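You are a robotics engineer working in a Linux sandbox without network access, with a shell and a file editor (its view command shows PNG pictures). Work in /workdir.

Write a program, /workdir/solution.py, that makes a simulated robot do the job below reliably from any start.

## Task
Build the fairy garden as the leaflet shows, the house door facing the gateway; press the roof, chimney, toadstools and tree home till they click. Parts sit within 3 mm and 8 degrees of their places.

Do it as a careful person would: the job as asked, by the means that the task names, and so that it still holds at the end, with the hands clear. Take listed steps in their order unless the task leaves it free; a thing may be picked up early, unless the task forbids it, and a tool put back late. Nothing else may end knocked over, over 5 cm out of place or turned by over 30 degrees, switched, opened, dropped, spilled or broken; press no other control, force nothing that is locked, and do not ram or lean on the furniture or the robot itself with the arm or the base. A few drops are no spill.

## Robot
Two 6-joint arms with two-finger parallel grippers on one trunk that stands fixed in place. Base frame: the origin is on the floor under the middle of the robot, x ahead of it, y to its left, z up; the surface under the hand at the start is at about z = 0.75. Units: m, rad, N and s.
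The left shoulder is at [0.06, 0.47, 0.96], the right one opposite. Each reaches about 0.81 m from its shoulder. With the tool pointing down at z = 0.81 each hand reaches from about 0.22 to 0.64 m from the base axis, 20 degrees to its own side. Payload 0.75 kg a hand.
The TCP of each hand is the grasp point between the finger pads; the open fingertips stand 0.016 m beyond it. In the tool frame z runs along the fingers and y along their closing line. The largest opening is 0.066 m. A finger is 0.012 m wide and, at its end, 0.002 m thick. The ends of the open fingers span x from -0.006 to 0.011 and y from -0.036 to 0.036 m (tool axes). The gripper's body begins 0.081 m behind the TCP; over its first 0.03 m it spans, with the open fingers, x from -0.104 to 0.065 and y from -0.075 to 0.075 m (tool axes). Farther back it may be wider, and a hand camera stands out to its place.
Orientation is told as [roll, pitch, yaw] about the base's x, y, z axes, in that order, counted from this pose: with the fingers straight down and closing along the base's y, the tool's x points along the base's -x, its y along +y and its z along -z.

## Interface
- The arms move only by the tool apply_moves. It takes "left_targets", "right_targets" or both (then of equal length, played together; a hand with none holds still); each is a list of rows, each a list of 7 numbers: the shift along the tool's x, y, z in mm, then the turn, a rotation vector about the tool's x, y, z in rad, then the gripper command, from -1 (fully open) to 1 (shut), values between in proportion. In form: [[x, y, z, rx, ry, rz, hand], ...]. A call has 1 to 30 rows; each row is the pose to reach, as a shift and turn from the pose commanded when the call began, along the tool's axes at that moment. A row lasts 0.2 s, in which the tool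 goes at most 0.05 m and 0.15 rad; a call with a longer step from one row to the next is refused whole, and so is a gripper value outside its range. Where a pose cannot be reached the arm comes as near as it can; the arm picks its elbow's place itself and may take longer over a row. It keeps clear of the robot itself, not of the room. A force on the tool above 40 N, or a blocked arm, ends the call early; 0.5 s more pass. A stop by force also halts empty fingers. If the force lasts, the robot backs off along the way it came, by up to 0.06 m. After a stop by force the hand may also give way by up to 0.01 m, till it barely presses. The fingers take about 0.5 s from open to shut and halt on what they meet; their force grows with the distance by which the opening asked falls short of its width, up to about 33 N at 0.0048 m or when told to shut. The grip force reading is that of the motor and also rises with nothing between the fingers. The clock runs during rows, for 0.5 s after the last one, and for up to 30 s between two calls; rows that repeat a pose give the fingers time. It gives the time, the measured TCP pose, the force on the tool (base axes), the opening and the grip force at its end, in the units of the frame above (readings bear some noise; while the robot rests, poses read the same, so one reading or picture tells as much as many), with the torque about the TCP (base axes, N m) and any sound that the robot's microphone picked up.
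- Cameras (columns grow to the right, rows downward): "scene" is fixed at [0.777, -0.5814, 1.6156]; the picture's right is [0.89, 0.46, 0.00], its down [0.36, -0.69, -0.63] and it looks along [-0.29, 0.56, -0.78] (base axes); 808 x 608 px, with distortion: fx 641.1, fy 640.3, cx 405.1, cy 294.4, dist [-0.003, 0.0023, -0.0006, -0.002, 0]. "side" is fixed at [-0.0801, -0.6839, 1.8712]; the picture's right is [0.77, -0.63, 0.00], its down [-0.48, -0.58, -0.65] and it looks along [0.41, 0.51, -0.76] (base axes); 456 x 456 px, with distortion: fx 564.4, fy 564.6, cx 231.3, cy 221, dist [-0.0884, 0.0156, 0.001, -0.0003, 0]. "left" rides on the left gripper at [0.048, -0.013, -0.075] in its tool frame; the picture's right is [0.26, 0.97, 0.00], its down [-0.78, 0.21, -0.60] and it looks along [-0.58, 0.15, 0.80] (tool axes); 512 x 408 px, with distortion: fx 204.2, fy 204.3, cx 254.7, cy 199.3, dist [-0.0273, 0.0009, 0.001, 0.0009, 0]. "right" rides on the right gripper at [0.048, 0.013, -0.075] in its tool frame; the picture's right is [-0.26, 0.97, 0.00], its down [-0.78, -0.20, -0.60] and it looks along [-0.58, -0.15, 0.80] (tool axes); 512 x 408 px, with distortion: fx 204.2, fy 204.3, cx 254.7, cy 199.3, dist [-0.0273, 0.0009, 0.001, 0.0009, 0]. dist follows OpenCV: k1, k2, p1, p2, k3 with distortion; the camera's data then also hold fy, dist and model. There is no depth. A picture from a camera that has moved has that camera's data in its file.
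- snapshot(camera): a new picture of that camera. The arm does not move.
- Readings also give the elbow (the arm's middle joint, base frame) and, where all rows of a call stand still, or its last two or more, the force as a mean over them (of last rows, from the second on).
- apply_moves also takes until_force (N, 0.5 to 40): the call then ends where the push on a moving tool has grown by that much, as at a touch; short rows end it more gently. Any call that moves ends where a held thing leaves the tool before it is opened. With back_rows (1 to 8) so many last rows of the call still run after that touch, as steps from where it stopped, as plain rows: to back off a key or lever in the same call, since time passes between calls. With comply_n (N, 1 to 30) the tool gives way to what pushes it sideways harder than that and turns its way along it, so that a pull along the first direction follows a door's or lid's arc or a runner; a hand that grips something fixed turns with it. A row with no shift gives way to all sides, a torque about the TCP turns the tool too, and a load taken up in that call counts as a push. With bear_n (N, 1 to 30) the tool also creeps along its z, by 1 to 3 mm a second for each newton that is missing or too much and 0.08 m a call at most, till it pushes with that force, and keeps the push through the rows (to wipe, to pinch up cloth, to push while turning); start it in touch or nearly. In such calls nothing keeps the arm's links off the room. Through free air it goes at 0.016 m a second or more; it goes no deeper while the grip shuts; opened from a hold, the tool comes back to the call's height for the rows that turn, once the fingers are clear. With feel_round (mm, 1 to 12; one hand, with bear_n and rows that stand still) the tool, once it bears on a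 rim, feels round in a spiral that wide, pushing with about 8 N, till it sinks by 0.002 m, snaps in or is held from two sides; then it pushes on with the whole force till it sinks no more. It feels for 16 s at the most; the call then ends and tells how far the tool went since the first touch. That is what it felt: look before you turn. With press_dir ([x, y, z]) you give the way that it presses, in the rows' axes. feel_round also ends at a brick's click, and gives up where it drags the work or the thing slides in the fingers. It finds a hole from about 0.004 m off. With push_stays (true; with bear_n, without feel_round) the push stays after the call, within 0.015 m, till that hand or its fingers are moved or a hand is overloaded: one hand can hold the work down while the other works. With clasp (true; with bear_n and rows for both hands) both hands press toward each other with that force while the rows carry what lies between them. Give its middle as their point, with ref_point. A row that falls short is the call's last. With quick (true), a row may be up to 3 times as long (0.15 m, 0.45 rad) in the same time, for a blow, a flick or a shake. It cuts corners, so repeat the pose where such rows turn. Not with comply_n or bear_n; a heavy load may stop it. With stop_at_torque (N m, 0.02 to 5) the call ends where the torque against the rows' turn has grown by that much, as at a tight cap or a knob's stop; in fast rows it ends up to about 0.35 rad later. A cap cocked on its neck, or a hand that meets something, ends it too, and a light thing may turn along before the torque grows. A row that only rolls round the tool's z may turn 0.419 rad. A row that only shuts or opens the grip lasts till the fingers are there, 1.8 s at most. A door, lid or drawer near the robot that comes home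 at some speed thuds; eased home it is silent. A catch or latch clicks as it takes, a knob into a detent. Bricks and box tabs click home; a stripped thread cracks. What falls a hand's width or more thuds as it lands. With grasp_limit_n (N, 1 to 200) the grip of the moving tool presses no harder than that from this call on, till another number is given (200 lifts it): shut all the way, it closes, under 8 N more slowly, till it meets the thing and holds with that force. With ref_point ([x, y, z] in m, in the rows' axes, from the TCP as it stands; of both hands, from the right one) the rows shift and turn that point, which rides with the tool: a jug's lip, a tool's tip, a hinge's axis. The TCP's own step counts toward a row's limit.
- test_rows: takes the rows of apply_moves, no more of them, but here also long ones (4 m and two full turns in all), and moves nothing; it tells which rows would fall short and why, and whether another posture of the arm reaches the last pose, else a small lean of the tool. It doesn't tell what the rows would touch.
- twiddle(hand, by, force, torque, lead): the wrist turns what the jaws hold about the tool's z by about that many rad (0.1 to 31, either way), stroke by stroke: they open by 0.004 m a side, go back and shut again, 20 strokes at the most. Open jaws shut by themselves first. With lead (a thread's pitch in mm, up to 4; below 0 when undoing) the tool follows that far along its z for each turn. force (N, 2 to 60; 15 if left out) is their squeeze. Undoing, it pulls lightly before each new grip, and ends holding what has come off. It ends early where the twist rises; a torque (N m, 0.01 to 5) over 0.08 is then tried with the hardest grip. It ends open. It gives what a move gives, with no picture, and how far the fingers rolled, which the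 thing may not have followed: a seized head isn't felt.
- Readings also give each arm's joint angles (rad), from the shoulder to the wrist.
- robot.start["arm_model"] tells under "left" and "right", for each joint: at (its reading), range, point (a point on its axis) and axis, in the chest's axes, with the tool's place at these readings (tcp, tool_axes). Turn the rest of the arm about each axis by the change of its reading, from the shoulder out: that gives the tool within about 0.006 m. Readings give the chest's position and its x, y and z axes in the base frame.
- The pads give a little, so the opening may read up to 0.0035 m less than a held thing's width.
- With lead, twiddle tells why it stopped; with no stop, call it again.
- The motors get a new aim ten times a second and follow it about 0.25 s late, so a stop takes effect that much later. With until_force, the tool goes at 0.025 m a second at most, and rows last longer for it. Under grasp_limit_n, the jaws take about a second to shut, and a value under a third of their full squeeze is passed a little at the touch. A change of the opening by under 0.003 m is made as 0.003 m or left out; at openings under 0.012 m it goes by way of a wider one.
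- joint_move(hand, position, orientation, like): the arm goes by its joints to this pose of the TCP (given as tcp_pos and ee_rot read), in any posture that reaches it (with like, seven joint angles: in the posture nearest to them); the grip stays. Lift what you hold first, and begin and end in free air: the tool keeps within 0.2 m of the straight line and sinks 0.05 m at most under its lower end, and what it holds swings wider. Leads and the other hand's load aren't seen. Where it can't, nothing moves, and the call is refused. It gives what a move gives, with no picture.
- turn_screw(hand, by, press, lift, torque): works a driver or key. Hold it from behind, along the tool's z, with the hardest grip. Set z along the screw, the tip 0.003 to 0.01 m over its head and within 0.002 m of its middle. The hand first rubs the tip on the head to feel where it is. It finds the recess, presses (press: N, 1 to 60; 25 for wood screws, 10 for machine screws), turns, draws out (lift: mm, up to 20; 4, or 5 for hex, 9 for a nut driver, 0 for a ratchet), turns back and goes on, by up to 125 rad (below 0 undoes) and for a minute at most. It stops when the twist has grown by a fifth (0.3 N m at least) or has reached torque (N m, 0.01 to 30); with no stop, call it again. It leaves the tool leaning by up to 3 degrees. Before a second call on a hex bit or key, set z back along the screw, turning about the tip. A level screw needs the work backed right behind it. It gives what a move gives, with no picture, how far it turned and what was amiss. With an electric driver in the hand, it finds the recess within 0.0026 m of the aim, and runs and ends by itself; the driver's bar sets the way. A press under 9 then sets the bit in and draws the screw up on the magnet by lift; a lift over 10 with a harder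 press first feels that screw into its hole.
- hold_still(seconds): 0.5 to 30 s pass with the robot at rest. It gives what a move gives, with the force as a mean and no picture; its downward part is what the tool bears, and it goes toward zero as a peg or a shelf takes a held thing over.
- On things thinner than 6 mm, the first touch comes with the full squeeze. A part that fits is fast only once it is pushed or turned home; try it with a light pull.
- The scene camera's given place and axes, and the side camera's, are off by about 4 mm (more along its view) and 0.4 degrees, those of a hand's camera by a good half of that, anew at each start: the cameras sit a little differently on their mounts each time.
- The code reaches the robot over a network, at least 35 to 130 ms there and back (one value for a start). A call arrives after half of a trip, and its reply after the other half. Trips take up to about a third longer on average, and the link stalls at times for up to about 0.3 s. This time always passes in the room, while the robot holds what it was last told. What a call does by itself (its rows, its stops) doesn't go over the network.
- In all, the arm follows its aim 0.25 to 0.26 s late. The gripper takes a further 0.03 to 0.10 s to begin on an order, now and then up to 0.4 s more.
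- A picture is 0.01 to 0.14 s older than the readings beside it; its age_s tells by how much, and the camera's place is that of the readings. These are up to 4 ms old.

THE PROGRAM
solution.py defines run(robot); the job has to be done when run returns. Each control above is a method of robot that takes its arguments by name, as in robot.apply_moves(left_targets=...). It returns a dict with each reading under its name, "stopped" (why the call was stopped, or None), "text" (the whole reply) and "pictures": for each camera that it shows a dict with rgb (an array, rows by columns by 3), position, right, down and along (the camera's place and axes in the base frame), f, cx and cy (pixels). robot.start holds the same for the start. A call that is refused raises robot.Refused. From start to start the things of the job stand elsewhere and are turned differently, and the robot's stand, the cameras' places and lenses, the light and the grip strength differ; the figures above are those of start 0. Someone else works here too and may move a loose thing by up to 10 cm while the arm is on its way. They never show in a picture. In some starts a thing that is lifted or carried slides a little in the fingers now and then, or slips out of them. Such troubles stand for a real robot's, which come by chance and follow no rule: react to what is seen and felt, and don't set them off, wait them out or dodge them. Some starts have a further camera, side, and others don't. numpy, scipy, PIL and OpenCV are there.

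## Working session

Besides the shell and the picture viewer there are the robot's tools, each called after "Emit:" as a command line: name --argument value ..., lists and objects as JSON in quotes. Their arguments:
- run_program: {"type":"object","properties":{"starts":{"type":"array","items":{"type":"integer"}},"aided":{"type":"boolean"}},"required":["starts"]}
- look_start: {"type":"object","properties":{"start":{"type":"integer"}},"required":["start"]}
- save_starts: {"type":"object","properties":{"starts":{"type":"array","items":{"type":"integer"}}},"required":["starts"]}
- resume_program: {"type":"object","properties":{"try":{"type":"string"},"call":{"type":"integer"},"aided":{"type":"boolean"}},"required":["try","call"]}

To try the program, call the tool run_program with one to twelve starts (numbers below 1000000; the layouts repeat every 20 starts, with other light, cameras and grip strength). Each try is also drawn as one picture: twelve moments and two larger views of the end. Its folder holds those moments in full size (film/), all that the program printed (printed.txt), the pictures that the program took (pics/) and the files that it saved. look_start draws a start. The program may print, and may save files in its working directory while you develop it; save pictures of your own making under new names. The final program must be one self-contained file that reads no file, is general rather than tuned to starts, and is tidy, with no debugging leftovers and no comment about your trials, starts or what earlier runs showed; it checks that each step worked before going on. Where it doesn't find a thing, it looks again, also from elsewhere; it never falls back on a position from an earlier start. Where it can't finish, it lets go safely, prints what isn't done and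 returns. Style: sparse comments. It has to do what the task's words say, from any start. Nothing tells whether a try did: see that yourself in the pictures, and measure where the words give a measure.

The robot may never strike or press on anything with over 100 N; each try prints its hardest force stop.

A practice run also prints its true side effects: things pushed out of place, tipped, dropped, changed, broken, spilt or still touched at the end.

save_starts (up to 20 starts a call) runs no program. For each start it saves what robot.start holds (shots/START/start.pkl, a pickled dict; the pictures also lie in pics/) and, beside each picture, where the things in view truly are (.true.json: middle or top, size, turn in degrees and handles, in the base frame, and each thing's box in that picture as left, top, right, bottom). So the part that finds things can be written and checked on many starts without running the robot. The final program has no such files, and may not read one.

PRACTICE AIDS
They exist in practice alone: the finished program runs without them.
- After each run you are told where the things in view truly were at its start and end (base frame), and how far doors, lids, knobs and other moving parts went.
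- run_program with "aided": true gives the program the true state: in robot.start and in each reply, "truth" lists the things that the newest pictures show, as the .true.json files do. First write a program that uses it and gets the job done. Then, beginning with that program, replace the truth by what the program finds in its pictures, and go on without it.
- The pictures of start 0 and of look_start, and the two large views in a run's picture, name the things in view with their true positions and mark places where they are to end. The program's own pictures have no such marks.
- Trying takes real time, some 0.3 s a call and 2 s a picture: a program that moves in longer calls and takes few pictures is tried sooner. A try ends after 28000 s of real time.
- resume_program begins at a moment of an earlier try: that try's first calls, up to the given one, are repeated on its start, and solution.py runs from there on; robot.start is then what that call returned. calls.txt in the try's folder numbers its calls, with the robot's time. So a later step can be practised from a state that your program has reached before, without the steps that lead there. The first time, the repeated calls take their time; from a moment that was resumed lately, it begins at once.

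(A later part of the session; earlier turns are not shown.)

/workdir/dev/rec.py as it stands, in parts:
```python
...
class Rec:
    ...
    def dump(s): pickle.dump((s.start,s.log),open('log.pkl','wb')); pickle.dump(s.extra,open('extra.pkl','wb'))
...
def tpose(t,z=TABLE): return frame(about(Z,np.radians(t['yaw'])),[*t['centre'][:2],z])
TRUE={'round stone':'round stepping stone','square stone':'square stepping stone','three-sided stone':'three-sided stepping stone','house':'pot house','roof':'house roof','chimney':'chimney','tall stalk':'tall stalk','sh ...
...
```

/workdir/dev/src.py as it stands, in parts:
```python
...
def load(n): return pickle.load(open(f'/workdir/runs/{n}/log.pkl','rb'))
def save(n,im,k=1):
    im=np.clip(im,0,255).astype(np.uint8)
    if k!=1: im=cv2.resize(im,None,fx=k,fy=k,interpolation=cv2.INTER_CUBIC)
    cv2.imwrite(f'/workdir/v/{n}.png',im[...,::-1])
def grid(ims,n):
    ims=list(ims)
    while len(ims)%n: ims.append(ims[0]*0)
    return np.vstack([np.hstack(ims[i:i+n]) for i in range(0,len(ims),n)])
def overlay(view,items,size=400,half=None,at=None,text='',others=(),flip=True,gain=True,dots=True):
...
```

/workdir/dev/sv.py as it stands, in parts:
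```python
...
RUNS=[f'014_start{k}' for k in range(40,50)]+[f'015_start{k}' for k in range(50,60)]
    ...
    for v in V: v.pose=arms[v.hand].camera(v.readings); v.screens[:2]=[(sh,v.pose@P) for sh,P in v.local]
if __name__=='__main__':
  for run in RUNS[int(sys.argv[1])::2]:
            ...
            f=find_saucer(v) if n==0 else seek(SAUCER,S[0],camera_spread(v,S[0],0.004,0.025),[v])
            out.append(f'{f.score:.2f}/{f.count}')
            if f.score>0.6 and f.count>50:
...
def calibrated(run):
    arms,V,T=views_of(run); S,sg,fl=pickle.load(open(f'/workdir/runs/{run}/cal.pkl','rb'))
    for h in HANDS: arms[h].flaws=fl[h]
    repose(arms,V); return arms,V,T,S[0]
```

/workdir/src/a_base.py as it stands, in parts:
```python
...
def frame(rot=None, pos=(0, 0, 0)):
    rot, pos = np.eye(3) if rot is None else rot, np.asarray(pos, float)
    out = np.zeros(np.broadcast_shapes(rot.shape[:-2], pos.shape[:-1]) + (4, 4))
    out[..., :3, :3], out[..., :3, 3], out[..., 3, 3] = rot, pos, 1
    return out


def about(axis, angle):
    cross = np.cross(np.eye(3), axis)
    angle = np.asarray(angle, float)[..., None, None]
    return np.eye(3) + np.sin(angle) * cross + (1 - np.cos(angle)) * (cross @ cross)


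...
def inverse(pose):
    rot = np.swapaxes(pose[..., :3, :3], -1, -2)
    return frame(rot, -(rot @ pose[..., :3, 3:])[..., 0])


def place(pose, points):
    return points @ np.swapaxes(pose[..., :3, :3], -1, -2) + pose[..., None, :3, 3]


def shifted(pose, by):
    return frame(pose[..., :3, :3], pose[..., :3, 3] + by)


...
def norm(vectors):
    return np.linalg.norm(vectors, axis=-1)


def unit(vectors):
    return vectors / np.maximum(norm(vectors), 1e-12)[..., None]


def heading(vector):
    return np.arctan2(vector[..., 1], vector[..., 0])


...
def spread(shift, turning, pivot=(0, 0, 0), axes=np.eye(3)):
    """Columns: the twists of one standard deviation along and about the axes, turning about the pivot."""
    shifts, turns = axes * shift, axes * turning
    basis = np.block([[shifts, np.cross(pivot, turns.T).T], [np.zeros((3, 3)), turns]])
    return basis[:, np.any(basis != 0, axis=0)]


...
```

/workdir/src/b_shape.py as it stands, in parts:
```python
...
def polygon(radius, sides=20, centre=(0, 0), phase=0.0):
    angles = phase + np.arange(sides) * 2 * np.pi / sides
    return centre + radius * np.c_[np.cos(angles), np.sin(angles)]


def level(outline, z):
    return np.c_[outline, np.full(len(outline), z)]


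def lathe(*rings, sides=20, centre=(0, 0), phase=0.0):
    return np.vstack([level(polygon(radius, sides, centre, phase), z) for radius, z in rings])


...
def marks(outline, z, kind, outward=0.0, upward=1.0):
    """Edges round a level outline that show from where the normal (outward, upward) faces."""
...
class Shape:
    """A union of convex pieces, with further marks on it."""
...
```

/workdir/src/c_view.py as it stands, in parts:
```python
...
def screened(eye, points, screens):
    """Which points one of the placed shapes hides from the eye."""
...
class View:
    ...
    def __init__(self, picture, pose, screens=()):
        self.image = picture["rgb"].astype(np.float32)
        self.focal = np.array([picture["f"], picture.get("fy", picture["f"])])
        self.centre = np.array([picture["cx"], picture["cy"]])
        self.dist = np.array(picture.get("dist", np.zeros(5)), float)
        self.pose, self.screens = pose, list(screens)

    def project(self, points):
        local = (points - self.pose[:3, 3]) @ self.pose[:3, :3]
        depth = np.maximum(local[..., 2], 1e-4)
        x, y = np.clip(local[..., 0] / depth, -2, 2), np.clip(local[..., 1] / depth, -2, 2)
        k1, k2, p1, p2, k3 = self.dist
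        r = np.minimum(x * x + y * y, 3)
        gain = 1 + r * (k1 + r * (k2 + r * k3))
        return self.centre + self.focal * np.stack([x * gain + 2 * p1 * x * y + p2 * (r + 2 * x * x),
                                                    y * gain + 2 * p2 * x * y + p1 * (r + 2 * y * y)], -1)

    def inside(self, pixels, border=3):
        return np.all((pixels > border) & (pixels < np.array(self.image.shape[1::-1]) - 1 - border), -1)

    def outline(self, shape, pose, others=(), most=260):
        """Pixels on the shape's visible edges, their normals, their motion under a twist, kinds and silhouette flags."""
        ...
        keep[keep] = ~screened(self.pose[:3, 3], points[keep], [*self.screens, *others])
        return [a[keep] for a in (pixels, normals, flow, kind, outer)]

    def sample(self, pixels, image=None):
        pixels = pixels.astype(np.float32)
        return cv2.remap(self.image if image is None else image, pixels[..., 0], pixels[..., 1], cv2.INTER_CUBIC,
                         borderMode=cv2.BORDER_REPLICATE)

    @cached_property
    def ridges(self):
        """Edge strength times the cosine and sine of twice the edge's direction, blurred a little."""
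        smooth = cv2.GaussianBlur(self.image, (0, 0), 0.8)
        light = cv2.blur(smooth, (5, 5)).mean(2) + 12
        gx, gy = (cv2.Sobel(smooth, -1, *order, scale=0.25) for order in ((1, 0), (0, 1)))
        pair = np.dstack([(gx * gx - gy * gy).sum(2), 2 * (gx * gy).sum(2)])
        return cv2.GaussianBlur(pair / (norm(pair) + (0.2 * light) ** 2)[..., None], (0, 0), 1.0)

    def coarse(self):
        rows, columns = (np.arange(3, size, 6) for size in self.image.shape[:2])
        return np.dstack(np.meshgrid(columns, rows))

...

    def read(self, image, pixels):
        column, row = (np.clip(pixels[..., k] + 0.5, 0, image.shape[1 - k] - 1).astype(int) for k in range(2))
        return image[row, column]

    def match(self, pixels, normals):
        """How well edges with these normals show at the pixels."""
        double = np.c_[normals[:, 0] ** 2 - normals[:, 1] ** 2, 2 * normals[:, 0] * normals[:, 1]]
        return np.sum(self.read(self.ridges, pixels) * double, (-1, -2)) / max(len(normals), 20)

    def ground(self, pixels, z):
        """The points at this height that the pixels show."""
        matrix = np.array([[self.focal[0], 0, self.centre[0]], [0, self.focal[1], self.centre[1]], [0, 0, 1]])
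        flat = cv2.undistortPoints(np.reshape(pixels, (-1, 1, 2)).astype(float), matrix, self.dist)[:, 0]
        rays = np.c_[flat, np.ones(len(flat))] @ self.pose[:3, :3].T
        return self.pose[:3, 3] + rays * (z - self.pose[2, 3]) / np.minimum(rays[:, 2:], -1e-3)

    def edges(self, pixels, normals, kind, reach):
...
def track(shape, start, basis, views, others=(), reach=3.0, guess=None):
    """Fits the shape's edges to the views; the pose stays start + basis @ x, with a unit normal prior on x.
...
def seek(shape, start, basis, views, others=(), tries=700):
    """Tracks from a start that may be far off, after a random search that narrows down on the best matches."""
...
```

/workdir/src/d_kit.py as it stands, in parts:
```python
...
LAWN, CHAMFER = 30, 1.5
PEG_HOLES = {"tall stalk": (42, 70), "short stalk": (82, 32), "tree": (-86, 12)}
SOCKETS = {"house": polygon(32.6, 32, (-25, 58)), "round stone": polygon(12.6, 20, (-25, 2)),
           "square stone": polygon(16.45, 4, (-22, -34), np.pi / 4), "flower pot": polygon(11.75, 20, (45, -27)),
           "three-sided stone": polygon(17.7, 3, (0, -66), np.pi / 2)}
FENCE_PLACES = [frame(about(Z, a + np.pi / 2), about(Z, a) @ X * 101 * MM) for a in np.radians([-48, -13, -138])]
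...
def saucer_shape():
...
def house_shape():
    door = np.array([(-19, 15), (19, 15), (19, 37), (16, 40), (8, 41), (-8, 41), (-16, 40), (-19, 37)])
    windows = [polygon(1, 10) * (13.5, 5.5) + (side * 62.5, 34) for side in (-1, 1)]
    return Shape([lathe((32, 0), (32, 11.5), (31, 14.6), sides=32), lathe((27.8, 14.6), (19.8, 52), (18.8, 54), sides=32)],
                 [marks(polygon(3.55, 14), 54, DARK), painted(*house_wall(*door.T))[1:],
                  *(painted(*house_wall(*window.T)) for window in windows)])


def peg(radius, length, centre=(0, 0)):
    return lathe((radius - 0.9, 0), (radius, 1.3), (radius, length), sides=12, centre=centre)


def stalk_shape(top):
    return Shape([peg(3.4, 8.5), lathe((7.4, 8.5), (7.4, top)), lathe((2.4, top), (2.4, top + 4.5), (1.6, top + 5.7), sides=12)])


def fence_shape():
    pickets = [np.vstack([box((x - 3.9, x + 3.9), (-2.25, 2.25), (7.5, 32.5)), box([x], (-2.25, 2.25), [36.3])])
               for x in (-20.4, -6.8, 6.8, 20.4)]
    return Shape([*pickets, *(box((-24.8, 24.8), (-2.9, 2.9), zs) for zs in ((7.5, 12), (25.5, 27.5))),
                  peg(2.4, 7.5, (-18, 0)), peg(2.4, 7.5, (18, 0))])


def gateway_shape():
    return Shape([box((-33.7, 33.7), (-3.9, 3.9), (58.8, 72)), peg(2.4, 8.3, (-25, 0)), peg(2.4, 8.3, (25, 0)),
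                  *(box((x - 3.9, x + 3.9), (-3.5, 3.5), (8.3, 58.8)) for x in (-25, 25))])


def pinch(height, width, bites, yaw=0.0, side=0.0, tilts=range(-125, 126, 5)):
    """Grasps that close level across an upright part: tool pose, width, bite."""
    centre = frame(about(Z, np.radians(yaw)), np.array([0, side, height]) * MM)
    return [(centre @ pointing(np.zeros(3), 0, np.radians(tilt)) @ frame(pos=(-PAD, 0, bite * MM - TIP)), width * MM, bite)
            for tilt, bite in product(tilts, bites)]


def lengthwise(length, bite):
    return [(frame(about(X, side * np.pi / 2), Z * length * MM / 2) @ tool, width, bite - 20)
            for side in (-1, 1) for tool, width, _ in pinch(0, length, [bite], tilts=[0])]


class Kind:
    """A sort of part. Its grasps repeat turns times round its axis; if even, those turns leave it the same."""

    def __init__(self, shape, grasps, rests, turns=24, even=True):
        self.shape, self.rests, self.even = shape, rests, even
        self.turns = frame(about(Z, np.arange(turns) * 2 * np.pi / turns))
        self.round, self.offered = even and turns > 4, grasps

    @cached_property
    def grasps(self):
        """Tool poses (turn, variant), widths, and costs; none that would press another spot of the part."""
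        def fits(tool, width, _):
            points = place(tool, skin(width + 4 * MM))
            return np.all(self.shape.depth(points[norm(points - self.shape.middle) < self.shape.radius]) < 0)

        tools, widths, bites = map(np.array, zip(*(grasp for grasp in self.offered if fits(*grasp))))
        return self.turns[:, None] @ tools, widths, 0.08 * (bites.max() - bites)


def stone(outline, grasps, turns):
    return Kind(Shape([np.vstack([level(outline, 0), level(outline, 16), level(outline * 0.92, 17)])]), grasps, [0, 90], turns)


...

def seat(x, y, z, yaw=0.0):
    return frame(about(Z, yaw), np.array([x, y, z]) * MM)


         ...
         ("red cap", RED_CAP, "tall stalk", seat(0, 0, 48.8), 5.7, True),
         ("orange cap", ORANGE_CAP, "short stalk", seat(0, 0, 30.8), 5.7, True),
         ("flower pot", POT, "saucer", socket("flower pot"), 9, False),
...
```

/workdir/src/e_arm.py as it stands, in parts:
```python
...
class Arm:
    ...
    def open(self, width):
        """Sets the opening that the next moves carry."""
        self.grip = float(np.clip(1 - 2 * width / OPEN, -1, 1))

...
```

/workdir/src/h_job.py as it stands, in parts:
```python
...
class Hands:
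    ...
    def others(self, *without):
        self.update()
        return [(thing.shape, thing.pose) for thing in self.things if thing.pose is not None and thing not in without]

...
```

View /workdir/v/a.png

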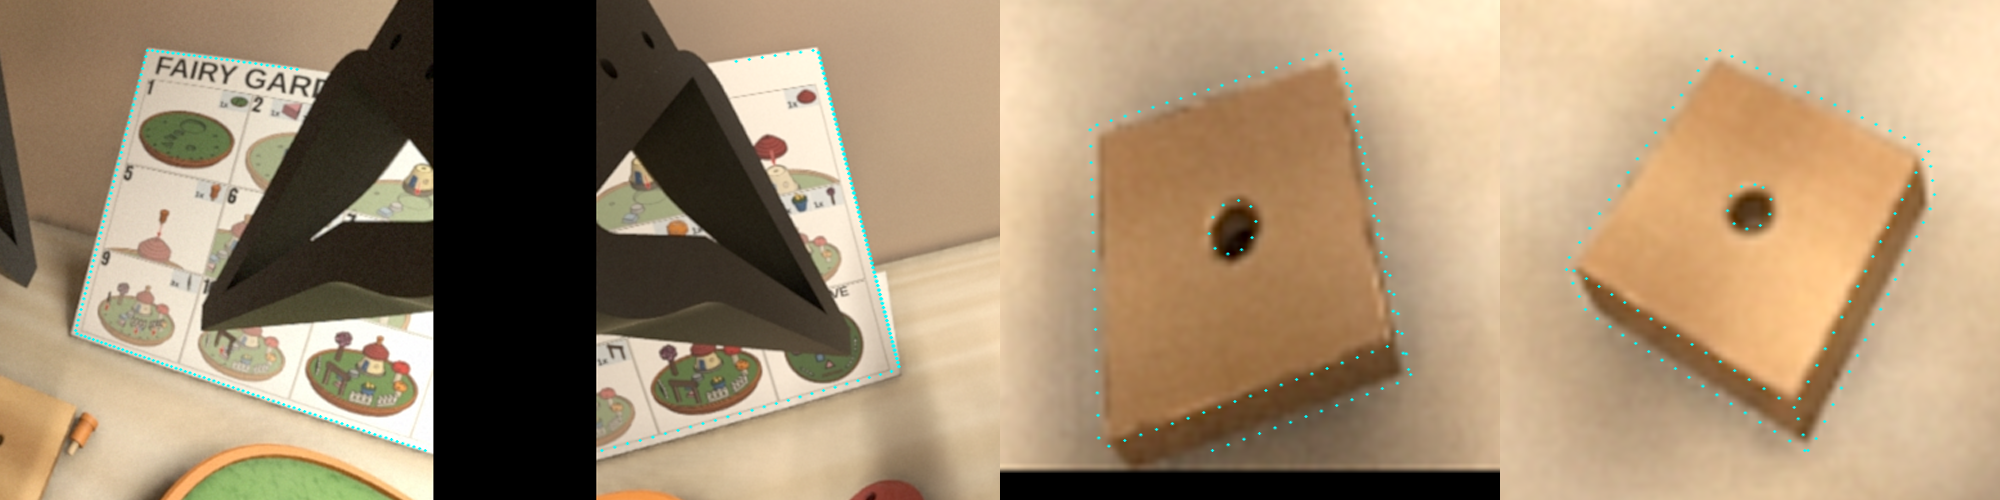

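```bash
cd /workdir && python - <<'EOF'
p='/workdir/src/c_view.py'; s=open(p).read()
a=s.index('    def coarse(self):'); b=s.index('    def read(self, image, pixels):')
s=s[:a]+s[b:]
s=s.replace('''        self.pose, self.screens = pose, list(screens)
''','''        self.pose, self.screens = pose, list(screens)

    @property
    def eye(self):
        return self.pose[:3, 3]
''').replace('self.pose[:3, 3]','self.eye').replace('return self.eye\n','return self.pose[:3, 3]\n')
open(p,'w').write(s)
p='/workdir/src/d_kit.py'; s=open(p).read()
a=s.index('class Kind:'); b=s.index('    @cached_property\n    def grasps')
s=s[:a]+'''def resting(shape, tilt, spin=0):
    rot = about(X, np.radians(tilt)) @ about(Z, np.radians(spin))
    corners = shape.corners @ rot.T
    return frame(rot, -np.r_[(rot @ shape.middle)[:2], corners[:, 2].min()])


# colours as seen beside the table: log brightness, log red to green, log blue to green
GREY, BLUE, ROSE, CREAM, WHITE = (0.01, -0.1, 0.18), (-0.01, -0.3, 0.36), (0.1, 0.14, 0.21), (0.2, -0.06, 0.06), (0.03, -0.14, 0.24)
RED, ORANGE, BRICK, BROWN, WOOD = (-0.5, 0.73, 0.08), (-0.15, 0.2, -0.33), (-0.35, 0.39, -0.42), (-0.7, 0.25, -0.15), (-0.15, 0.17, -0.3)
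PINK, TEAL, YELLOW, LEAF = (-0.3, 0.4, 0.5), (-0.9, -0.6, 0.3), (-0.3, 0.1, -0.8), (-0.9, -0.25, -0.3)


class Kind:
    """A sort of part. Its grasps repeat turns times round its axis; if even, those turns leave it the same."""

    def __init__(self, shape, colours, rests, grasps=(), turns=24, even=True):
        self.shape, self.colours, self.even = shape, np.array(colours), even
        self.rests = [resting(shape, *np.atleast_1d(rest)) for rest in rests]
        self.turns = frame(about(Z, np.arange(turns) * 2 * np.pi / turns))
        self.round, self.offered = even and turns > 4, grasps

'''+s[b:]
a=s.index('def stone(outline'); b=s.index('def seat(')
s=s[:a]+'''def stone(outline, colour, spin, grasps, turns):
    shape = Shape([np.vstack([level(outline, 0), level(outline, 16), level(outline * 0.92, 17)])])
    return Kind(shape, [colour], [0, (90, spin)], grasps, turns)


def rack_shape():
    holes = [marks(polygon(radius, 12, (x, -45)), 20, DARK) for x, radius in ((-95, 2.9), (-45, 3.8), (5, 3.8), (75, 3.8))]
    return Shape([box((-115, 115), (-85, 85), (0, 20))], holes)


SAUCER = saucer_shape()
ROUND_STONE = stone(polygon(12, 24), GREY, 0, pinch(13, 24, (2, 4)), 24)
SQUARE_STONE = stone(polygon(15.5, 4, phase=np.pi / 4), BLUE, 0, pinch(13, 22, (2, 4)), 4)
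THREE_STONE = stone(polygon(16.4, 3, phase=np.pi / 2), ROSE, 0,
                    pinch(13, 24.6, (2, 4), 0, 4.1) + pinch(13, 24.6, (2, 4), 180, 4.1), 3)
HOUSE = Kind(house_shape(), [CREAM, WHITE, TEAL], [0], pinch(40, 46, (6,)), 36, even=False)
ROOF = Kind(Shape([peg(3.4, 7), lathe((28.7, 7), (29, 15.6), (8, 36.7), sides=28)], [marks(polygon(3, 12), 36.7, DARK)]),
            [RED], [0, 15], pinch(11.5, 58, (4, 6)))
CHIMNEY = Kind(Shape([peg(2.4, 7.8), lathe((5.9, 7.8), (5.9, 21.7)), lathe((7.4, 21.7), (7.4, 26.7))]),
               [BRICK], [84, 180], pinch(24, 14.8, (3, 5)) + lengthwise(26.7, 4))
TALL_STALK, SHORT_STALK = (
    Kind(stalk_shape(top), [CREAM], [90], pinch(top - 8, 14.8, (3, 5)) + pinch(top * 0.6, 14.8, (3, 5)) + lengthwise(top + 5.7, 4.5))
    for top in (48.8, 30.8))
RED_CAP = Kind(Shape([lathe((19.8, 0), (20, 7), (17, 13.2), (10.7, 17.6), (3, 20), sides=24)]),
               [RED], [0, 180], pinch(4, 40, (2, 3)))
ORANGE_CAP = Kind(Shape([lathe((14.8, 0), (14.8, 6.8), (12.3, 11), (8.1, 14.8), (2.3, 16.2))]),
                  [ORANGE], [0, 180], pinch(4, 29.6, (2, 3)))
POT = Kind(Shape([lathe((9.2, 0), (14.5, 20.8)), lathe((16, 20.8), (15.6, 27.2))]),
           [TEAL, YELLOW, LEAF], [0, 72], pinch(24, 32, (5, 8)))
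TREE = Kind(Shape([peg(3.4, 8.5), lathe((6.4, 8.5), (5.7, 57)),
                   lathe(*((18.8 * np.sin(a), 73.2 - 18.2 * np.cos(a)) for a in np.linspace(0.3, np.pi - 0.3, 7)), sides=14)]),
            [PINK, BROWN], [80], [grasp for height in (24, 32, 40) for grasp in pinch(height, 12, (4, 6))])
FENCE = Kind(fence_shape(), [WHITE], [90], pinch(27, 5.6, (5, 8)), 2)
GATEWAY = Kind(gateway_shape(), [BROWN], [90, -90], pinch(65, 7.8, (5, 8)), 2, even=False)
RACK = Kind(rack_shape(), [WOOD], [0], turns=1)
BLOCK = Kind(Shape([box((-20, 20), (-20, 20), (0, 16))], [marks(polygon(3.8, 12), 16, DARK)]), [WOOD], [0], turns=4)
LEAFLET = Shape([np.vstack([box((0, 135), (-210, 210), [0]), box([135], (-210, 210), [265])])])
# where the fences and the gateway stand in the rack
RACKED = {name: frame(about(Z, -np.pi / 2), np.array([x, 40, 12]) * MM)
          for name, x in (("fence 1", -85), ("fence 2", -40), ("fence 3", 5), ("gateway", 50))}


'''+s[b:]
open(p,'w').write(s)
EOF
cat > src/g_find.py <<'EOF'


# ---------------------------------------------------------------- finding things

CELL = 0.0025
FLOOR = box(np.arange(0.2, 0.86, CELL), np.arange(-0.62, 0.6, CELL), [TABLE]).reshape(264, -1, 3)
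CHROMA = np.array([[1 / 3, 1 / 3, 1 / 3], [1, -1, 0], [0, -1, 1]], np.float32)


def shifts(reach, step):
    span = np.arange(-reach, reach + step / 2, step)
    return box(span, span, [0])


def yawed(spot, rest, step, full=2 * np.pi):
    return frame(about(Z, np.arange(0, full - 1e-6, step)), spot) @ rest


def tinted(view, others):
    """Each pixel's colour relative to the bare table round it, and where the table isn't hidden by anything known."""
    logs = np.log(cv2.GaussianBlur(view.image, (0, 0), 0.7) + 6) @ CHROMA.T
    coarse = logs[2::4, 2::4]
    ground = view.ground(np.argwhere(np.ones(coarse.shape[:2]))[:, ::-1] * 4 + 1.5, TABLE)
    hidden = [screened(view.eye, ground, screens).reshape(coarse.shape[:2]) for screens in (view.screens, others)]
    clear = (np.all((ground >= FLOOR[0, 0] - 0.01) & (ground <= FLOOR[-1, -1] + 0.01), 1).reshape(coarse.shape[:2])
             & (cv2.dilate(hidden[0].astype(np.uint8), np.ones((5, 5))) == 0) & ~hidden[1])
    table = np.median(coarse[clear], 0) if clear.any() else coarse.mean((0, 1))
    for sigma in (20, 12, 7):
        weight = (clear * np.exp(-0.5 * norm((coarse - table) / (0.04 * sigma, 0.07, 0.1)) ** 2))[..., None]
        sums = cv2.GaussianBlur(np.dstack([coarse * weight, weight]).astype(np.float32), (0, 0), sigma)
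        table = (sums[..., :3] + 0.01 * table) / (sums[..., 3:] + 0.01)
    table, clear = (cv2.resize(a.astype(np.float32), None, fx=4, fy=4) for a in (table, clear))
    return logs[:len(table), :table.shape[1]] - table[:len(logs), :logs.shape[1]], clear > 0.5


def likeness(tints, colours):
    """How surely each tint is one of the colours, rather than the table in light or shade."""
    def near(colour, scatter):
        return np.exp(-0.5 * np.sum(((tints - np.float32(colour)) / np.float32(scatter)) ** 2, -1))

    own = sum(near(colour, np.array([0.4, 0.07, 0.09]) + 0.2 * norm(np.array(colour[1:]))) for colour in colours)
    return own / (own + 0.15 + 12 * near((0, 0, 0), (0.1, 0.03, 0.04)) + 3 * near((-0.4, 0.03, -0.05), (0.3, 0.05, 0.07)))


def disc(radius):
    kernel = cv2.getStructuringElement(cv2.MORPH_ELLIPSE, (2 * round(radius / CELL) + 1,) * 2)
    return kernel / kernel.sum()


def peaks(score, count, apart):
    score, found = score.copy(), []
    while len(found) < count and score.max() > 0.06:
        found.append(FLOOR.reshape(-1, 3)[score.argmax()])
        score[norm(FLOOR - found[-1]) < apart] = 0
    return found


def sharpness(view, points):
    """About how many pixels a millimetre of the table spans there."""
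    sight = view.eye - points
    return sight[..., 2] / norm(sight) ** 2 * view.focal[0] * MM


def scan(shape, poses, views, others, moves, paints=None):
    """Each pose's best shift by the edges, and by the paint that lies inside the outline but not outside; best first."""
    found = []
    for pose in poses:
        score = np.zeros(len(moves))
        for k, view in enumerate(views):
            pixels, normals, flow, _, outer = view.outline(shape, pose, others, 130)
            pixels = pixels + np.moveaxis(flow[..., :3] @ moves.T, 2, 0)
            score += view.match(pixels, normals) / len(views)
            for depth in (-3.5, -1.5, 1.5, 3.5) if paints else ():
                seen = view.read(paints[k], pixels[:, outer] + depth * normals[outer])
                score -= np.sign(depth) * seen.sum(1) / max(outer.sum(), 15) / (4 * len(views))
        found.append((score.max(), shifted(pose, moves[score.argmax()])))
    return sorted(found, key=lambda option: -option[0])


class Survey:
    """Some views, and a chart of the table's colours put together from them."""

    def __init__(self, views, others=(), height=0.01):
        self.views, self.tints, total, weights = views, {}, 0, 1e-4
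        for view in views:
            self.tints[view], clear = tinted(view, others)
            pixels = view.project(FLOOR + height * Z)
            weight = sharpness(view, FLOOR) ** 4 * view.inside(pixels) * view.read(clear, pixels)
            total, weights = total + view.read(self.tints[view], pixels) * weight[..., None], weights + weight
        self.chart = (total / weights[..., None]).astype(np.float32)

    def best(self, spot, radius, others, count=1):
        """The views that show the spot best."""
        points = spot + lathe((radius, 0.005), (radius / 2, 0.02), sides=8)
        share = [np.mean(view.inside(view.project(points)) & ~screened(view.eye, points, view.screens)
                         * (1 - 0.5 * screened(view.eye, points, others))) ** 3 * sharpness(view, spot) for view in self.views]
        return [self.views[k] for k in np.argsort(share)[::-1][:count]]
EOF
python - <<'EOF'
p='/workdir/src/g_find.py'; s=open(p).read()
s=s[:s.index('    def best(self')]+'''    def best(self, spot, radius, others, count=1):
        """The views that show the spot best."""
        points = spot + lathe((radius, 0.005), (radius / 2, 0.02), sides=8)

        def worth(view):
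            shown = view.inside(view.project(points)) & ~screened(view.eye, points, view.screens)
            return np.mean(shown * (1 - 0.5 * screened(view.eye, points, others))) ** 3 * sharpness(view, spot)

        return sorted(self.views, key=worth, reverse=True)[:count]

    def spots(self, colours, radius, others, count):
        evidence = likeness(self.chart, colours)
        for shape, pose in others:
            hull = cv2.convexHull(np.int32((place(pose, shape.corners) - FLOOR[0, 0])[:, 1::-1] / CELL + 0.5).copy())
            cv2.fillConvexPoly(evidence, hull, 0)
        return peaks(cv2.filter2D(evidence, -1, disc(radius)), count, max(0.025, 1.5 * radius))

    def find(self, kind, others, count=4):
        """Places where a part of this kind may be resting, with a rating of each; best first."""
        shape, found = kind.shape, []
        thick = np.sort(np.ptp(shape.corners, axis=0))[1] / 2
        for spot in self.spots(kind.colours, thick, others, count):
            views = self.best(spot, shape.radius, others, 1 + (thick > 0.05))
            paints = [likeness(self.tints[view], kind.colours) for view in views]
            step = min(0.26, 0.006 / shape.radius)
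            poses = [pose for rest in kind.rests for pose in yawed(spot, rest, step, kind.period(rest) or step)]
            for _, pose in scan(shape, poses, views, others, shifts(min(shape.radius * 0.7, 0.035), 0.002), paints)[:2]:
                basis = spread((0.002, 0.002, 0.001), (0.02, 0.02, step if kind.period(pose) else 0), shape.middle @ pose[:3, :3].T)
                fit = track(shape, pose, basis, views, others)
                found.append((scan(shape, [fit.pose], views, others, shifts(0.001, 0.001), paints)[0][0] + fit.score, fit.pose, views[0]))
        return sorted(found, key=lambda option: -option[0])
'''
open(p,'w').write(s)
p='/workdir/src/d_kit.py'; s=open(p).read()
s=s.replace('''    @cached_property
    def grasps(self):''','''    def period(self, pose):
        """The turn about the vertical after which the part looks the same; 0 if it always does."""
        if abs(pose[2, 2]) < 0.99 or not self.even:
            return 2 * np.pi
        return 0 if self.round else 2 * np.pi / len(self.turns)

    @cached_property
    def grasps(self):''')
open(p,'w').write(s)
EOF
cat > dev/det.py <<'EOF'
from sv import *
ORDER=[('roof',ROOF),('red cap',RED_CAP),('square stone',SQUARE_STONE),('three-sided stone',THREE_STONE),('flower pot',POT),('tree',TREE),('house',HOUSE),('round stone',ROUND_STONE),('block',BLOCK),('orange cap',ORANGE_CAP),('chimney',CHIMNEY),('tall stalk',TALL_STALK),('short stalk',SHORT_STALK)]
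def find_leaflet(sv,others):
    views=sv.best(np.array([0.8,0.05,TABLE+0.1]),0.12,others,3)
    poses=np.vstack([frame(about(Z,np.arange(-0.16,0.17,0.04)),spot) for spot in box((0.72,0.77),np.arange(-0.05,0.2,0.05),[TABLE])])
    return max((seek(LEAFLET,p,spread((0.005,0.005,0.002),(0.01,0.02,0.03)),views,others) for _,p in scan(LEAFLET,poses,views,others,shifts(0.025,0.004))[:4]),key=lambda f:f.score),views
if __name__=='__main__':
  for run in RUNS[int(sys.argv[1])::2]:
    t0=time.time(); arms,V,T,S=calibrated(run); G=S@inverse(tpose([t for t in T if 'saucer' in t['name']][0])); others=[(SAUCER,S)]; ims=[]; out=[]
    sv=Survey(V,others,0.02); sc,P,v=sv.find(RACK,others,3)[0]; ims.append(overlay(v,[(RACK.shape,P)],130,text=f'{run[-2:]} {sc:.2f}'))
    g=[t for t in T if 'gate' in t['name']][0]; out.append(f'rack {sc:.2f} {norm((P@RACKED["gateway"])[:2,3]-(G@tpose(g))[:2,3])*1000:.0f}')
    f,W=find_leaflet(sv,others); ims.append(overlay(W[0],[(LEAFLET,f.pose)],130,text=f'{f.score:.2f}'))
    others+=[(RACK.shape,P),(LEAFLET,f.pose)]+[(GATEWAY.shape if 'gate' in n else FENCE.shape,P@p) for n,p in RACKED.items()]
    sv=Survey(V,others); res={}
    for n,k in ORDER:
        F=sv.find(k,others)
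        if not F: ims.append(ims[0]*0); out.append(n+' none'); continue
        sc,P,v=F[0]; c=place(P,k.shape.middle)[0]; t=[t for t in T if t['name']==TRUE.get(n)]; e=norm(place(G,np.array(t[0]['centre']))[0][:2]-c[:2])*1000 if t else -1
        sec=[f[0] for f in F if norm(place(f[1],k.shape.middle)[0]-c)>0.02]
        ims.append(overlay(v,[(k.shape,P)],130,text=f'{sc:.2f} {sec[0] if sec else 0:.2f} e{e:.0f}',others=others)); others.append((k.shape,P)); res[n]=(P,V.index(v))
        if e>9: out.append(f'{n} e{e:.0f}')
    print(run[-2:],out,round(time.time()-t0)); pickle.dump((np.hstack(ims),res,others[:7].__len__(),[o[1] for o in others],sv.chart),open(f'/workdir/runs/{run}/det.pkl','wb'))
EOF
cat > dev/detshow.py <<'EOF'
from sv import *
for n,rs in (('a',RUNS[:10]),('b',RUNS[10:])): save(n,np.vstack([pickle.load(open(f'/workdir/runs/{r}/det.pkl','rb'))[0] for r in rs]))
EOF
cd dev; export OMP_NUM_THREADS=1 OPENBLAS_NUM_THREADS=1; python det.py 0 > /tmp/o0 & python det.py 1 > /tmp/o1; wait; cat /tmp/o0 /tmp/o1 | sort; python detshow.py
```

```text
40 ['rack 1.44 2', 'orange cap e454'] 16
41 ['rack 1.10 8', 'roof e11', 'flower pot e14', 'house e340', 'orange cap e157', 'chimney e15', 'tall stalk e17', 'short stalk e14'] 16
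42 ['rack 1.30 860', 'orange cap e612'] 16
43 ['rack 1.01 883', 'house e239', 'round stone e415', 'orange cap e695', 'tall stalk e245', 'short stalk e160'] 16
44 ['rack 1.13 863', 'orange cap e444'] 16
45 ['rack 1.03 895', 'house e15', 'round stone e554', 'orange cap e611', 'tall stalk e740', 'short stalk e898'] 16
46 ['rack 1.08 875'] 15
47 ['rack 1.29 126', 'orange cap e337'] 16
48 ['rack 0.99 855', 'house e443', 'round stone e640', 'orange cap e565', 'tall stalk e841', 'short stalk e926'] 17
49 ['rack 1.28 954', 'orange cap e320'] 16
50 ['rack 1.27 943', 'orange cap e501', 'tall stalk e317', 'short stalk e157'] 16
51 ['rack 1.46 4', 'house e12', 'orange cap e453', 'tall stalk e1020', 'short stalk e869'] 16
52 ['rack 1.17 885', 'three-sided stone e10', 'house e593', 'orange cap e713'] 17
53 ['rack 0.95 930', 'house e796', 'orange cap e666', 'short stalk e1107'] 16
54 ['rack 1.22 126', 'orange cap e443'] 15
55 ['rack 1.41 127', 'house e727', 'orange cap e321', 'short stalk e1025'] 16
56 ['rack 1.01 15', 'house e765', 'orange cap e283'] 14
57 ['rack 0.98 857', 'round stone e566', 'orange cap e601', 'tall stalk e223', 'short stalk e153'] 16
58 ['rack 1.13 888', 'house e680', 'orange cap e100'] 15
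59 ['rack 1.03 908', 'house e588', 'orange cap e494', 'tall stalk e820', 'short stalk e332'] 15
```

```bash
cd /workdir/dev && python - <<'EOF'
from sv import *
ims=[]
for r in (0,3,5,13):
    arms,V,T,S=calibrated(RUNS[r]); sv=Survey(V,[(SAUCER,S)]); c=sv.chart[::-1,::-1]
    ims+= [128+np.dstack([c[...,0]*0.4+c[...,1],c[...,0]*0.4,c[...,0]*0.4+c[...,2]])*300, np.dstack([likeness(c,[WOOD]),likeness(c,[BRICK]),likeness(c,[ORANGE])])*255, np.dstack([likeness(c,[CREAM]),likeness(c,[GREY]),likeness(c,[BROWN])])*255]
save('a',grid(ims,3),1.3)
EOF
```

```text
(no output)
```

View /workdir/v/a.png

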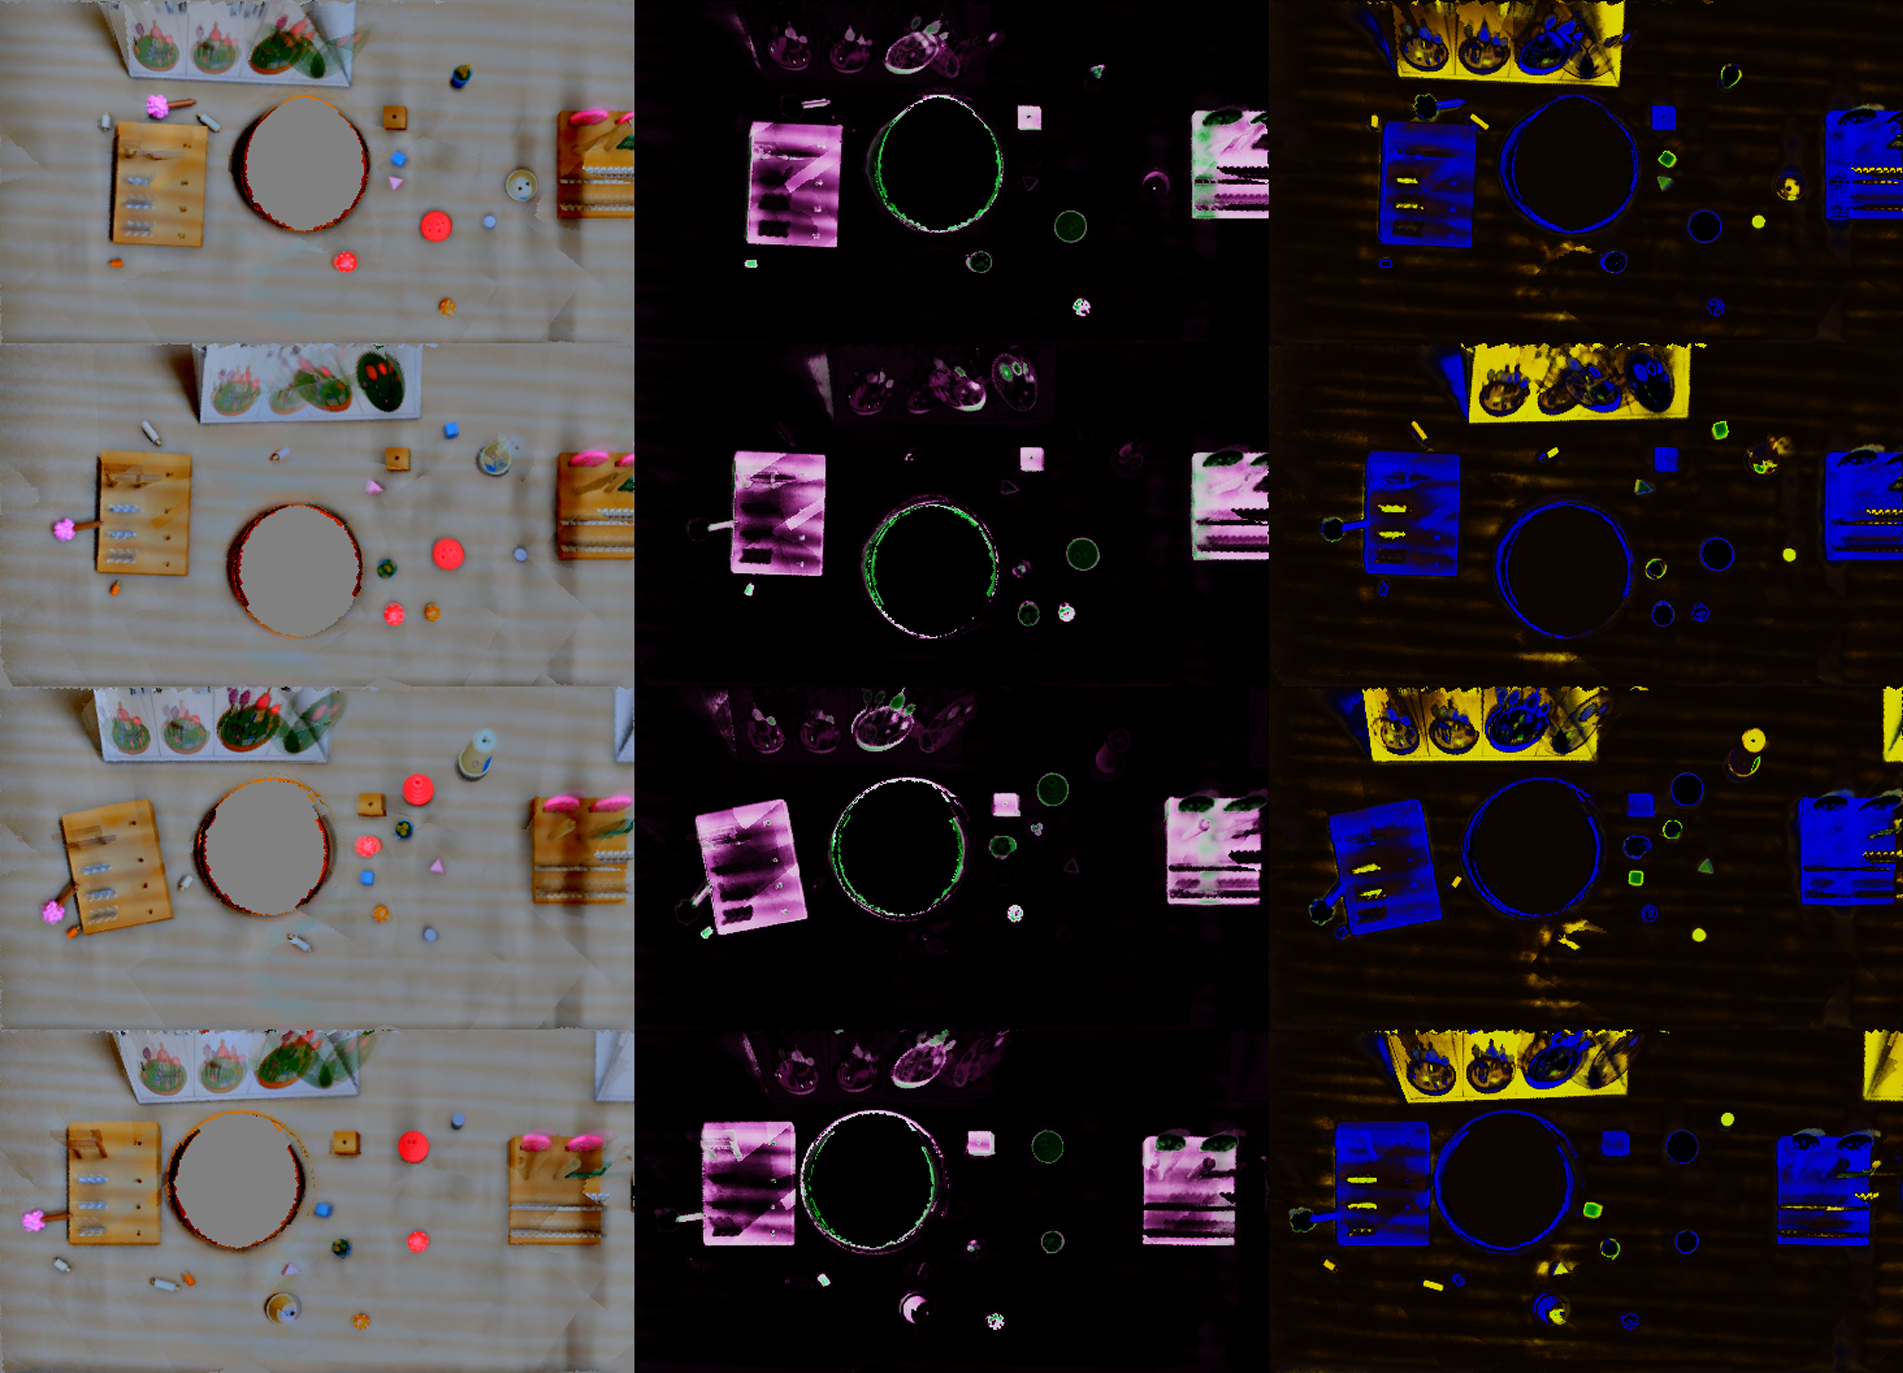

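```bash
cd /workdir && python - <<'EOF'
p='/workdir/src/g_find.py'; s=open(p).read()
s=s.replace('''    def spots(self, colours''','''    def patches(self, colours, least):
        """The corners of rectangles round the wide patches of these colours, largest first."""
        mask = np.uint8(likeness(self.chart, colours) > 0.5)
        cv2.fillPoly(mask, cv2.findContours(cv2.morphologyEx(mask, cv2.MORPH_CLOSE, np.ones((2, 2))), cv2.RETR_EXTERNAL, 1)[0], 1)
        contours = cv2.findContours(cv2.morphologyEx(mask, cv2.MORPH_OPEN, np.uint8(disc(least / 2) > 0)), cv2.RETR_EXTERNAL, 1)[0]
        return [level(cv2.boxPoints(cv2.minAreaRect(contour))[:, ::-1] * CELL, 0) + FLOOR[0, 0]
                for contour in sorted(contours, key=cv2.contourArea, reverse=True)]

    def spots(self, colours''')
s+='''

def find_rack(survey, patch, others):
    """Fits the rack, with what stands in it, to a patch of wood."""
    along = max(patch[1] - patch[0], patch[2] - patch[1], key=norm)
    views = survey.best(patch.mean(0), 0.1, others, 2)
    poses = frame(about(Z, heading(along) + np.add.outer((0, np.pi), np.arange(-0.12, 0.13, 0.03)).ravel()), patch.mean(0))
    pose = scan(FULL_RACK, poses, views, others, shifts(0.02, 0.002))[0][1]
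    return seek(FULL_RACK, pose, spread((0.002, 0.002, 0.001), (0, 0, 0.02)), views, others)


def find_leaflet(survey, patch, others):
    """Fits the leaflet to a patch of paper, whose near edge is its foot."""
    ends = patch[np.argsort(patch[:, 0])[:2]]
    yaw = heading(np.subtract(*ends[np.argsort(-ends[:, 1])])) - np.pi / 2
    views = survey.best(patch.mean(0) + 0.1 * Z, 0.12, others, 3)
    poses = frame(about(Z, yaw + np.arange(-0.06, 0.07, 0.02)), ends.mean(0))
    pose = scan(LEAFLET, poses, views, others, shifts(0.04, 0.003) * (0.4, 1, 1))[0][1]
    return seek(LEAFLET, pose, spread((0.002, 0.003, 0), (0, 0, 0.01)), views, others)
'''
open(p,'w').write(s)
p='/workdir/src/d_kit.py'; s=open(p).read()
s=s.replace("RACK = Kind(rack_shape(), [WOOD], [0], turns=1)\n","").replace('''def rack_shape():''','''def rack_shape(*standing):''').replace("Shape([box((-115, 115), (-85, 85), (0, 20))], holes)","Shape([box((-115, 115), (-85, 85), (0, 20)), *standing], holes)")
s=s.replace('''("gateway", 50))}
''','''("gateway", 50))}
RACK = rack_shape()
FULL_RACK = rack_shape(*(place(spot, piece) / MM for name, spot in RACKED.items()
                         for piece in (GATEWAY if name == "gateway" else FENCE).shape.pieces))
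''').replace("(-0.15, 0.17, -0.3)","(-0.15, 0.17, -0.3)\nGLOSSY_WOOD = (0, 0.11, -0.16)")
open(p,'w').write(s)
p='/workdir/dev/det.py'; s=open(p).read()
a=s.index('def find_leaflet'); b=s.index("if __name__")
s=s[:a]+s[b:]
a=s.index('    sv=Survey(V,others,0.02)'); b=s.index("    sv=Survey(V,others); res")
s=s[:a]+'''    sv=Survey(V,others,0.015); wood=sv.patches([WOOD,GLOSSY_WOOD,BROWN],0.07); paper=sv.patches([GREY],0.05)
    fits=[find_rack(sv,p,others) for p in wood]; k=np.argmax([f.score for f in fits]); P=fits[k].pose; wood.pop(k); v=sv.best(P[:3,3],0.1,others)[0]; ims.append(overlay(v,[(FULL_RACK,P)],130,text=f'{run[-2:]} {fits[k].score:.2f}'))
    g=[t for t in T if 'gate' in t['name']][0]; out.append(f'rack {np.array([f.score for f in fits])} {norm((P@RACKED["gateway"])[:2,3]-(G@tpose(g))[:2,3])*1000:.0f}')
    f=find_leaflet(sv,paper.pop(0),others); ims.append(overlay(V[6],[(LEAFLET,f.pose)],130,text=f'{f.score:.2f}')); out.append(f'{len(wood)} {len(paper)} {f.pose[:2,3]*1000}')
    others+=[(RACK,P),(LEAFLET,f.pose)]+[(GATEWAY.shape if 'gate' in n else FENCE.shape,P@p) for n,p in RACKED.items()]
    others+=[(Shape([np.vstack([p+0.008*unit(p-p.mean(0))+z*Z for z in (0,0.11)])/MM]),np.eye(4)) for p in wood+paper]
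'''+s[b:]
open(p,'w').write(s)
EOF
cd dev; export OMP_NUM_THREADS=1 OPENBLAS_NUM_THREADS=1; python det.py 0 > /tmp/o0 & python det.py 1 > /tmp/o1; wait; cat /tmp/o0 /tmp/o1 | sort; python detshow.py
```

```text
Traceback (most recent call last):
  File "/workdir/dev/det.py", line 9, in <module>
    f=find_leaflet(sv,paper.pop(0),others); ims.append(overlay(V[6],[(LEAFLET,f.pose)],130,text=f'{f.score:.2f}')); out.append(f'{len(wood)} {len(paper)} {f.pose[:2,3]*1000}')
                      ~~~~~~~~~^^^
IndexError: pop from empty list
Traceback (most recent call last):
  File "/workdir/dev/det.py", line 9, in <module>
    f=find_leaflet(sv,paper.pop(0),others); ims.append(overlay(V[6],[(LEAFLET,f.pose)],130,text=f'{f.score:.2f}')); out.append(f'{len(wood)} {len(paper)} {f.pose[:2,3]*1000}')
                      ~~~~~~~~~^^^
IndexError: pop from empty list
```

```bash
cd /workdir && python - <<'EOF'
p='/workdir/src/g_find.py'; s=open(p).read()
a=s.index('    def patches('); b=s.index('    def spots(')
s=s[:a]+'''    def patches(self, colours, gaps):
        """The corners of rectangles round the wide patches of these colours, largest first."""
        mask = np.uint8(likeness(self.chart, colours) > 0.5)
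        for operation, size in ((cv2.MORPH_CLOSE, gaps), (cv2.MORPH_OPEN, 0.065)):
            mask = cv2.morphologyEx(mask, operation, np.uint8(disc(size / 2) > 0))
        contours = sorted(cv2.findContours(mask, cv2.RETR_EXTERNAL, cv2.CHAIN_APPROX_NONE)[0], key=cv2.contourArea, reverse=True)
        return [level(cv2.boxPoints(cv2.minAreaRect(contour))[:, ::-1] * CELL, 0) + FLOOR[0, 0] for contour in contours]

'''+s[b:]
open(p,'w').write(s)
EOF
cd dev; sed -i 's/BROWN\],0.07)/BROWN],0.025)/; s/\[GREY\],0.05/[GREY],0.12/' det.py; export OMP_NUM_THREADS=1 OPENBLAS_NUM_THREADS=1; python det.py 0 > /tmp/o0 & python det.py 1 > /tmp/o1; wait; cat /tmp/o0 /tmp/o1 | sort; python detshow.py
```

```text
40 ['rack [0.72 0.48] 2', '1 1 [658.59 195.53]'] 9
41 ['rack [0.61 0.38] 9', '1 1 [725.87  56.15]', 'roof e11', 'flower pot e14', 'house e449', 'orange cap e9', 'chimney e15', 'tall stalk e17', 'short stalk e14'] 9
42 ['rack [0.51 0.68] 0', '1 0 [731.49  39.04]', 'tall stalk e396', 'short stalk e321'] 8
43 ['rack [0.72 0.42] 2', '1 1 [704.34   5.03]'] 9
44 ['rack [0.43 0.7 ] 1', '1 1 [741.87  -0.47]'] 8
45 ['rack [0.28 0.19 0.2 ] 975', '2 2 [722.37 182.55]', 'house e15', 'chimney e1000'] 9
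46 ['rack [0.42 0.2  0.17] 951', '2 1 [743.13  15.97]', 'house e675', 'tall stalk e537'] 9
47 ['rack [0.67 0.45] 1', '1 0 [726.14 105.62]', 'chimney e358'] 8
48 ['rack [0.75 0.42] 0', '1 2 [718.48 -23.42]', 'house e196'] 9
49 ['rack [0.75 0.6 ] 1', '1 1 [724.78  22.4 ]'] 8
50 ['rack [0.76 0.51] 2', '1 1 [724.03  32.07]', 'tall stalk e317', 'short stalk e560'] 9
51 ['rack [0.67 0.39] 4', '1 2 [764.81  85.13]', 'house e12', 'tall stalk e365', 'short stalk e396'] 9
52 ['rack [0.46 0.18 0.15] 965', '2 1 [726.49  25.93]', 'three-sided stone e10'] 9
53 ['rack [0.42 0.22 0.41 0.2 ] 846', '3 1 [732.4  121.59]'] 9
54 ['rack [0.74 0.41 0.25] 0', '2 0 [713.03 109.47]'] 9
55 ['rack [0.73 0.5 ] 1', '1 0 [735.21  35.14]', 'house e189'] 9
56 ['rack [0.42 0.18] 840', '1 2 [772.85  58.42]', 'orange cap e794'] 9
57 ['rack [0.67 0.41] 1', '1 2 [726.8   10.48]', 'tall stalk e486'] 9
58 ['rack [0.71 0.47] 1', '1 1 [729.75  41.37]', 'house e329'] 9
59 ['rack [0.33 0.26 0.16] 990', '2 2 [730.05  71.33]', 'orange cap e628'] 9
```

```bash
cd /workdir/dev && python - <<'EOF'
from sv import *
ims=[]
for r in (0,5,6,12,13,16,19,14):
    arms,V,T,S=calibrated(RUNS[r]); sv=Survey(V,[(SAUCER,S)],0.015); c=sv.chart
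    im=np.ascontiguousarray(np.dstack([likeness(c,[WOOD,GLOSSY_WOOD,BROWN]),likeness(c,[GREY]),likeness(c,[GREY])*0])*255).astype(np.uint8)
    for p in sv.patches([WOOD,GLOSSY_WOOD,BROWN],0.025)+sv.patches([GREY],0.12): cv2.polylines(im,[np.int32((p-FLOOR[0,0])[:,1::-1]/CELL).copy()],True,(0,255,255))
    ims.append(im[::-1,::-1])
save('a',grid(ims,4))
EOF
```

```text
(no output)
```

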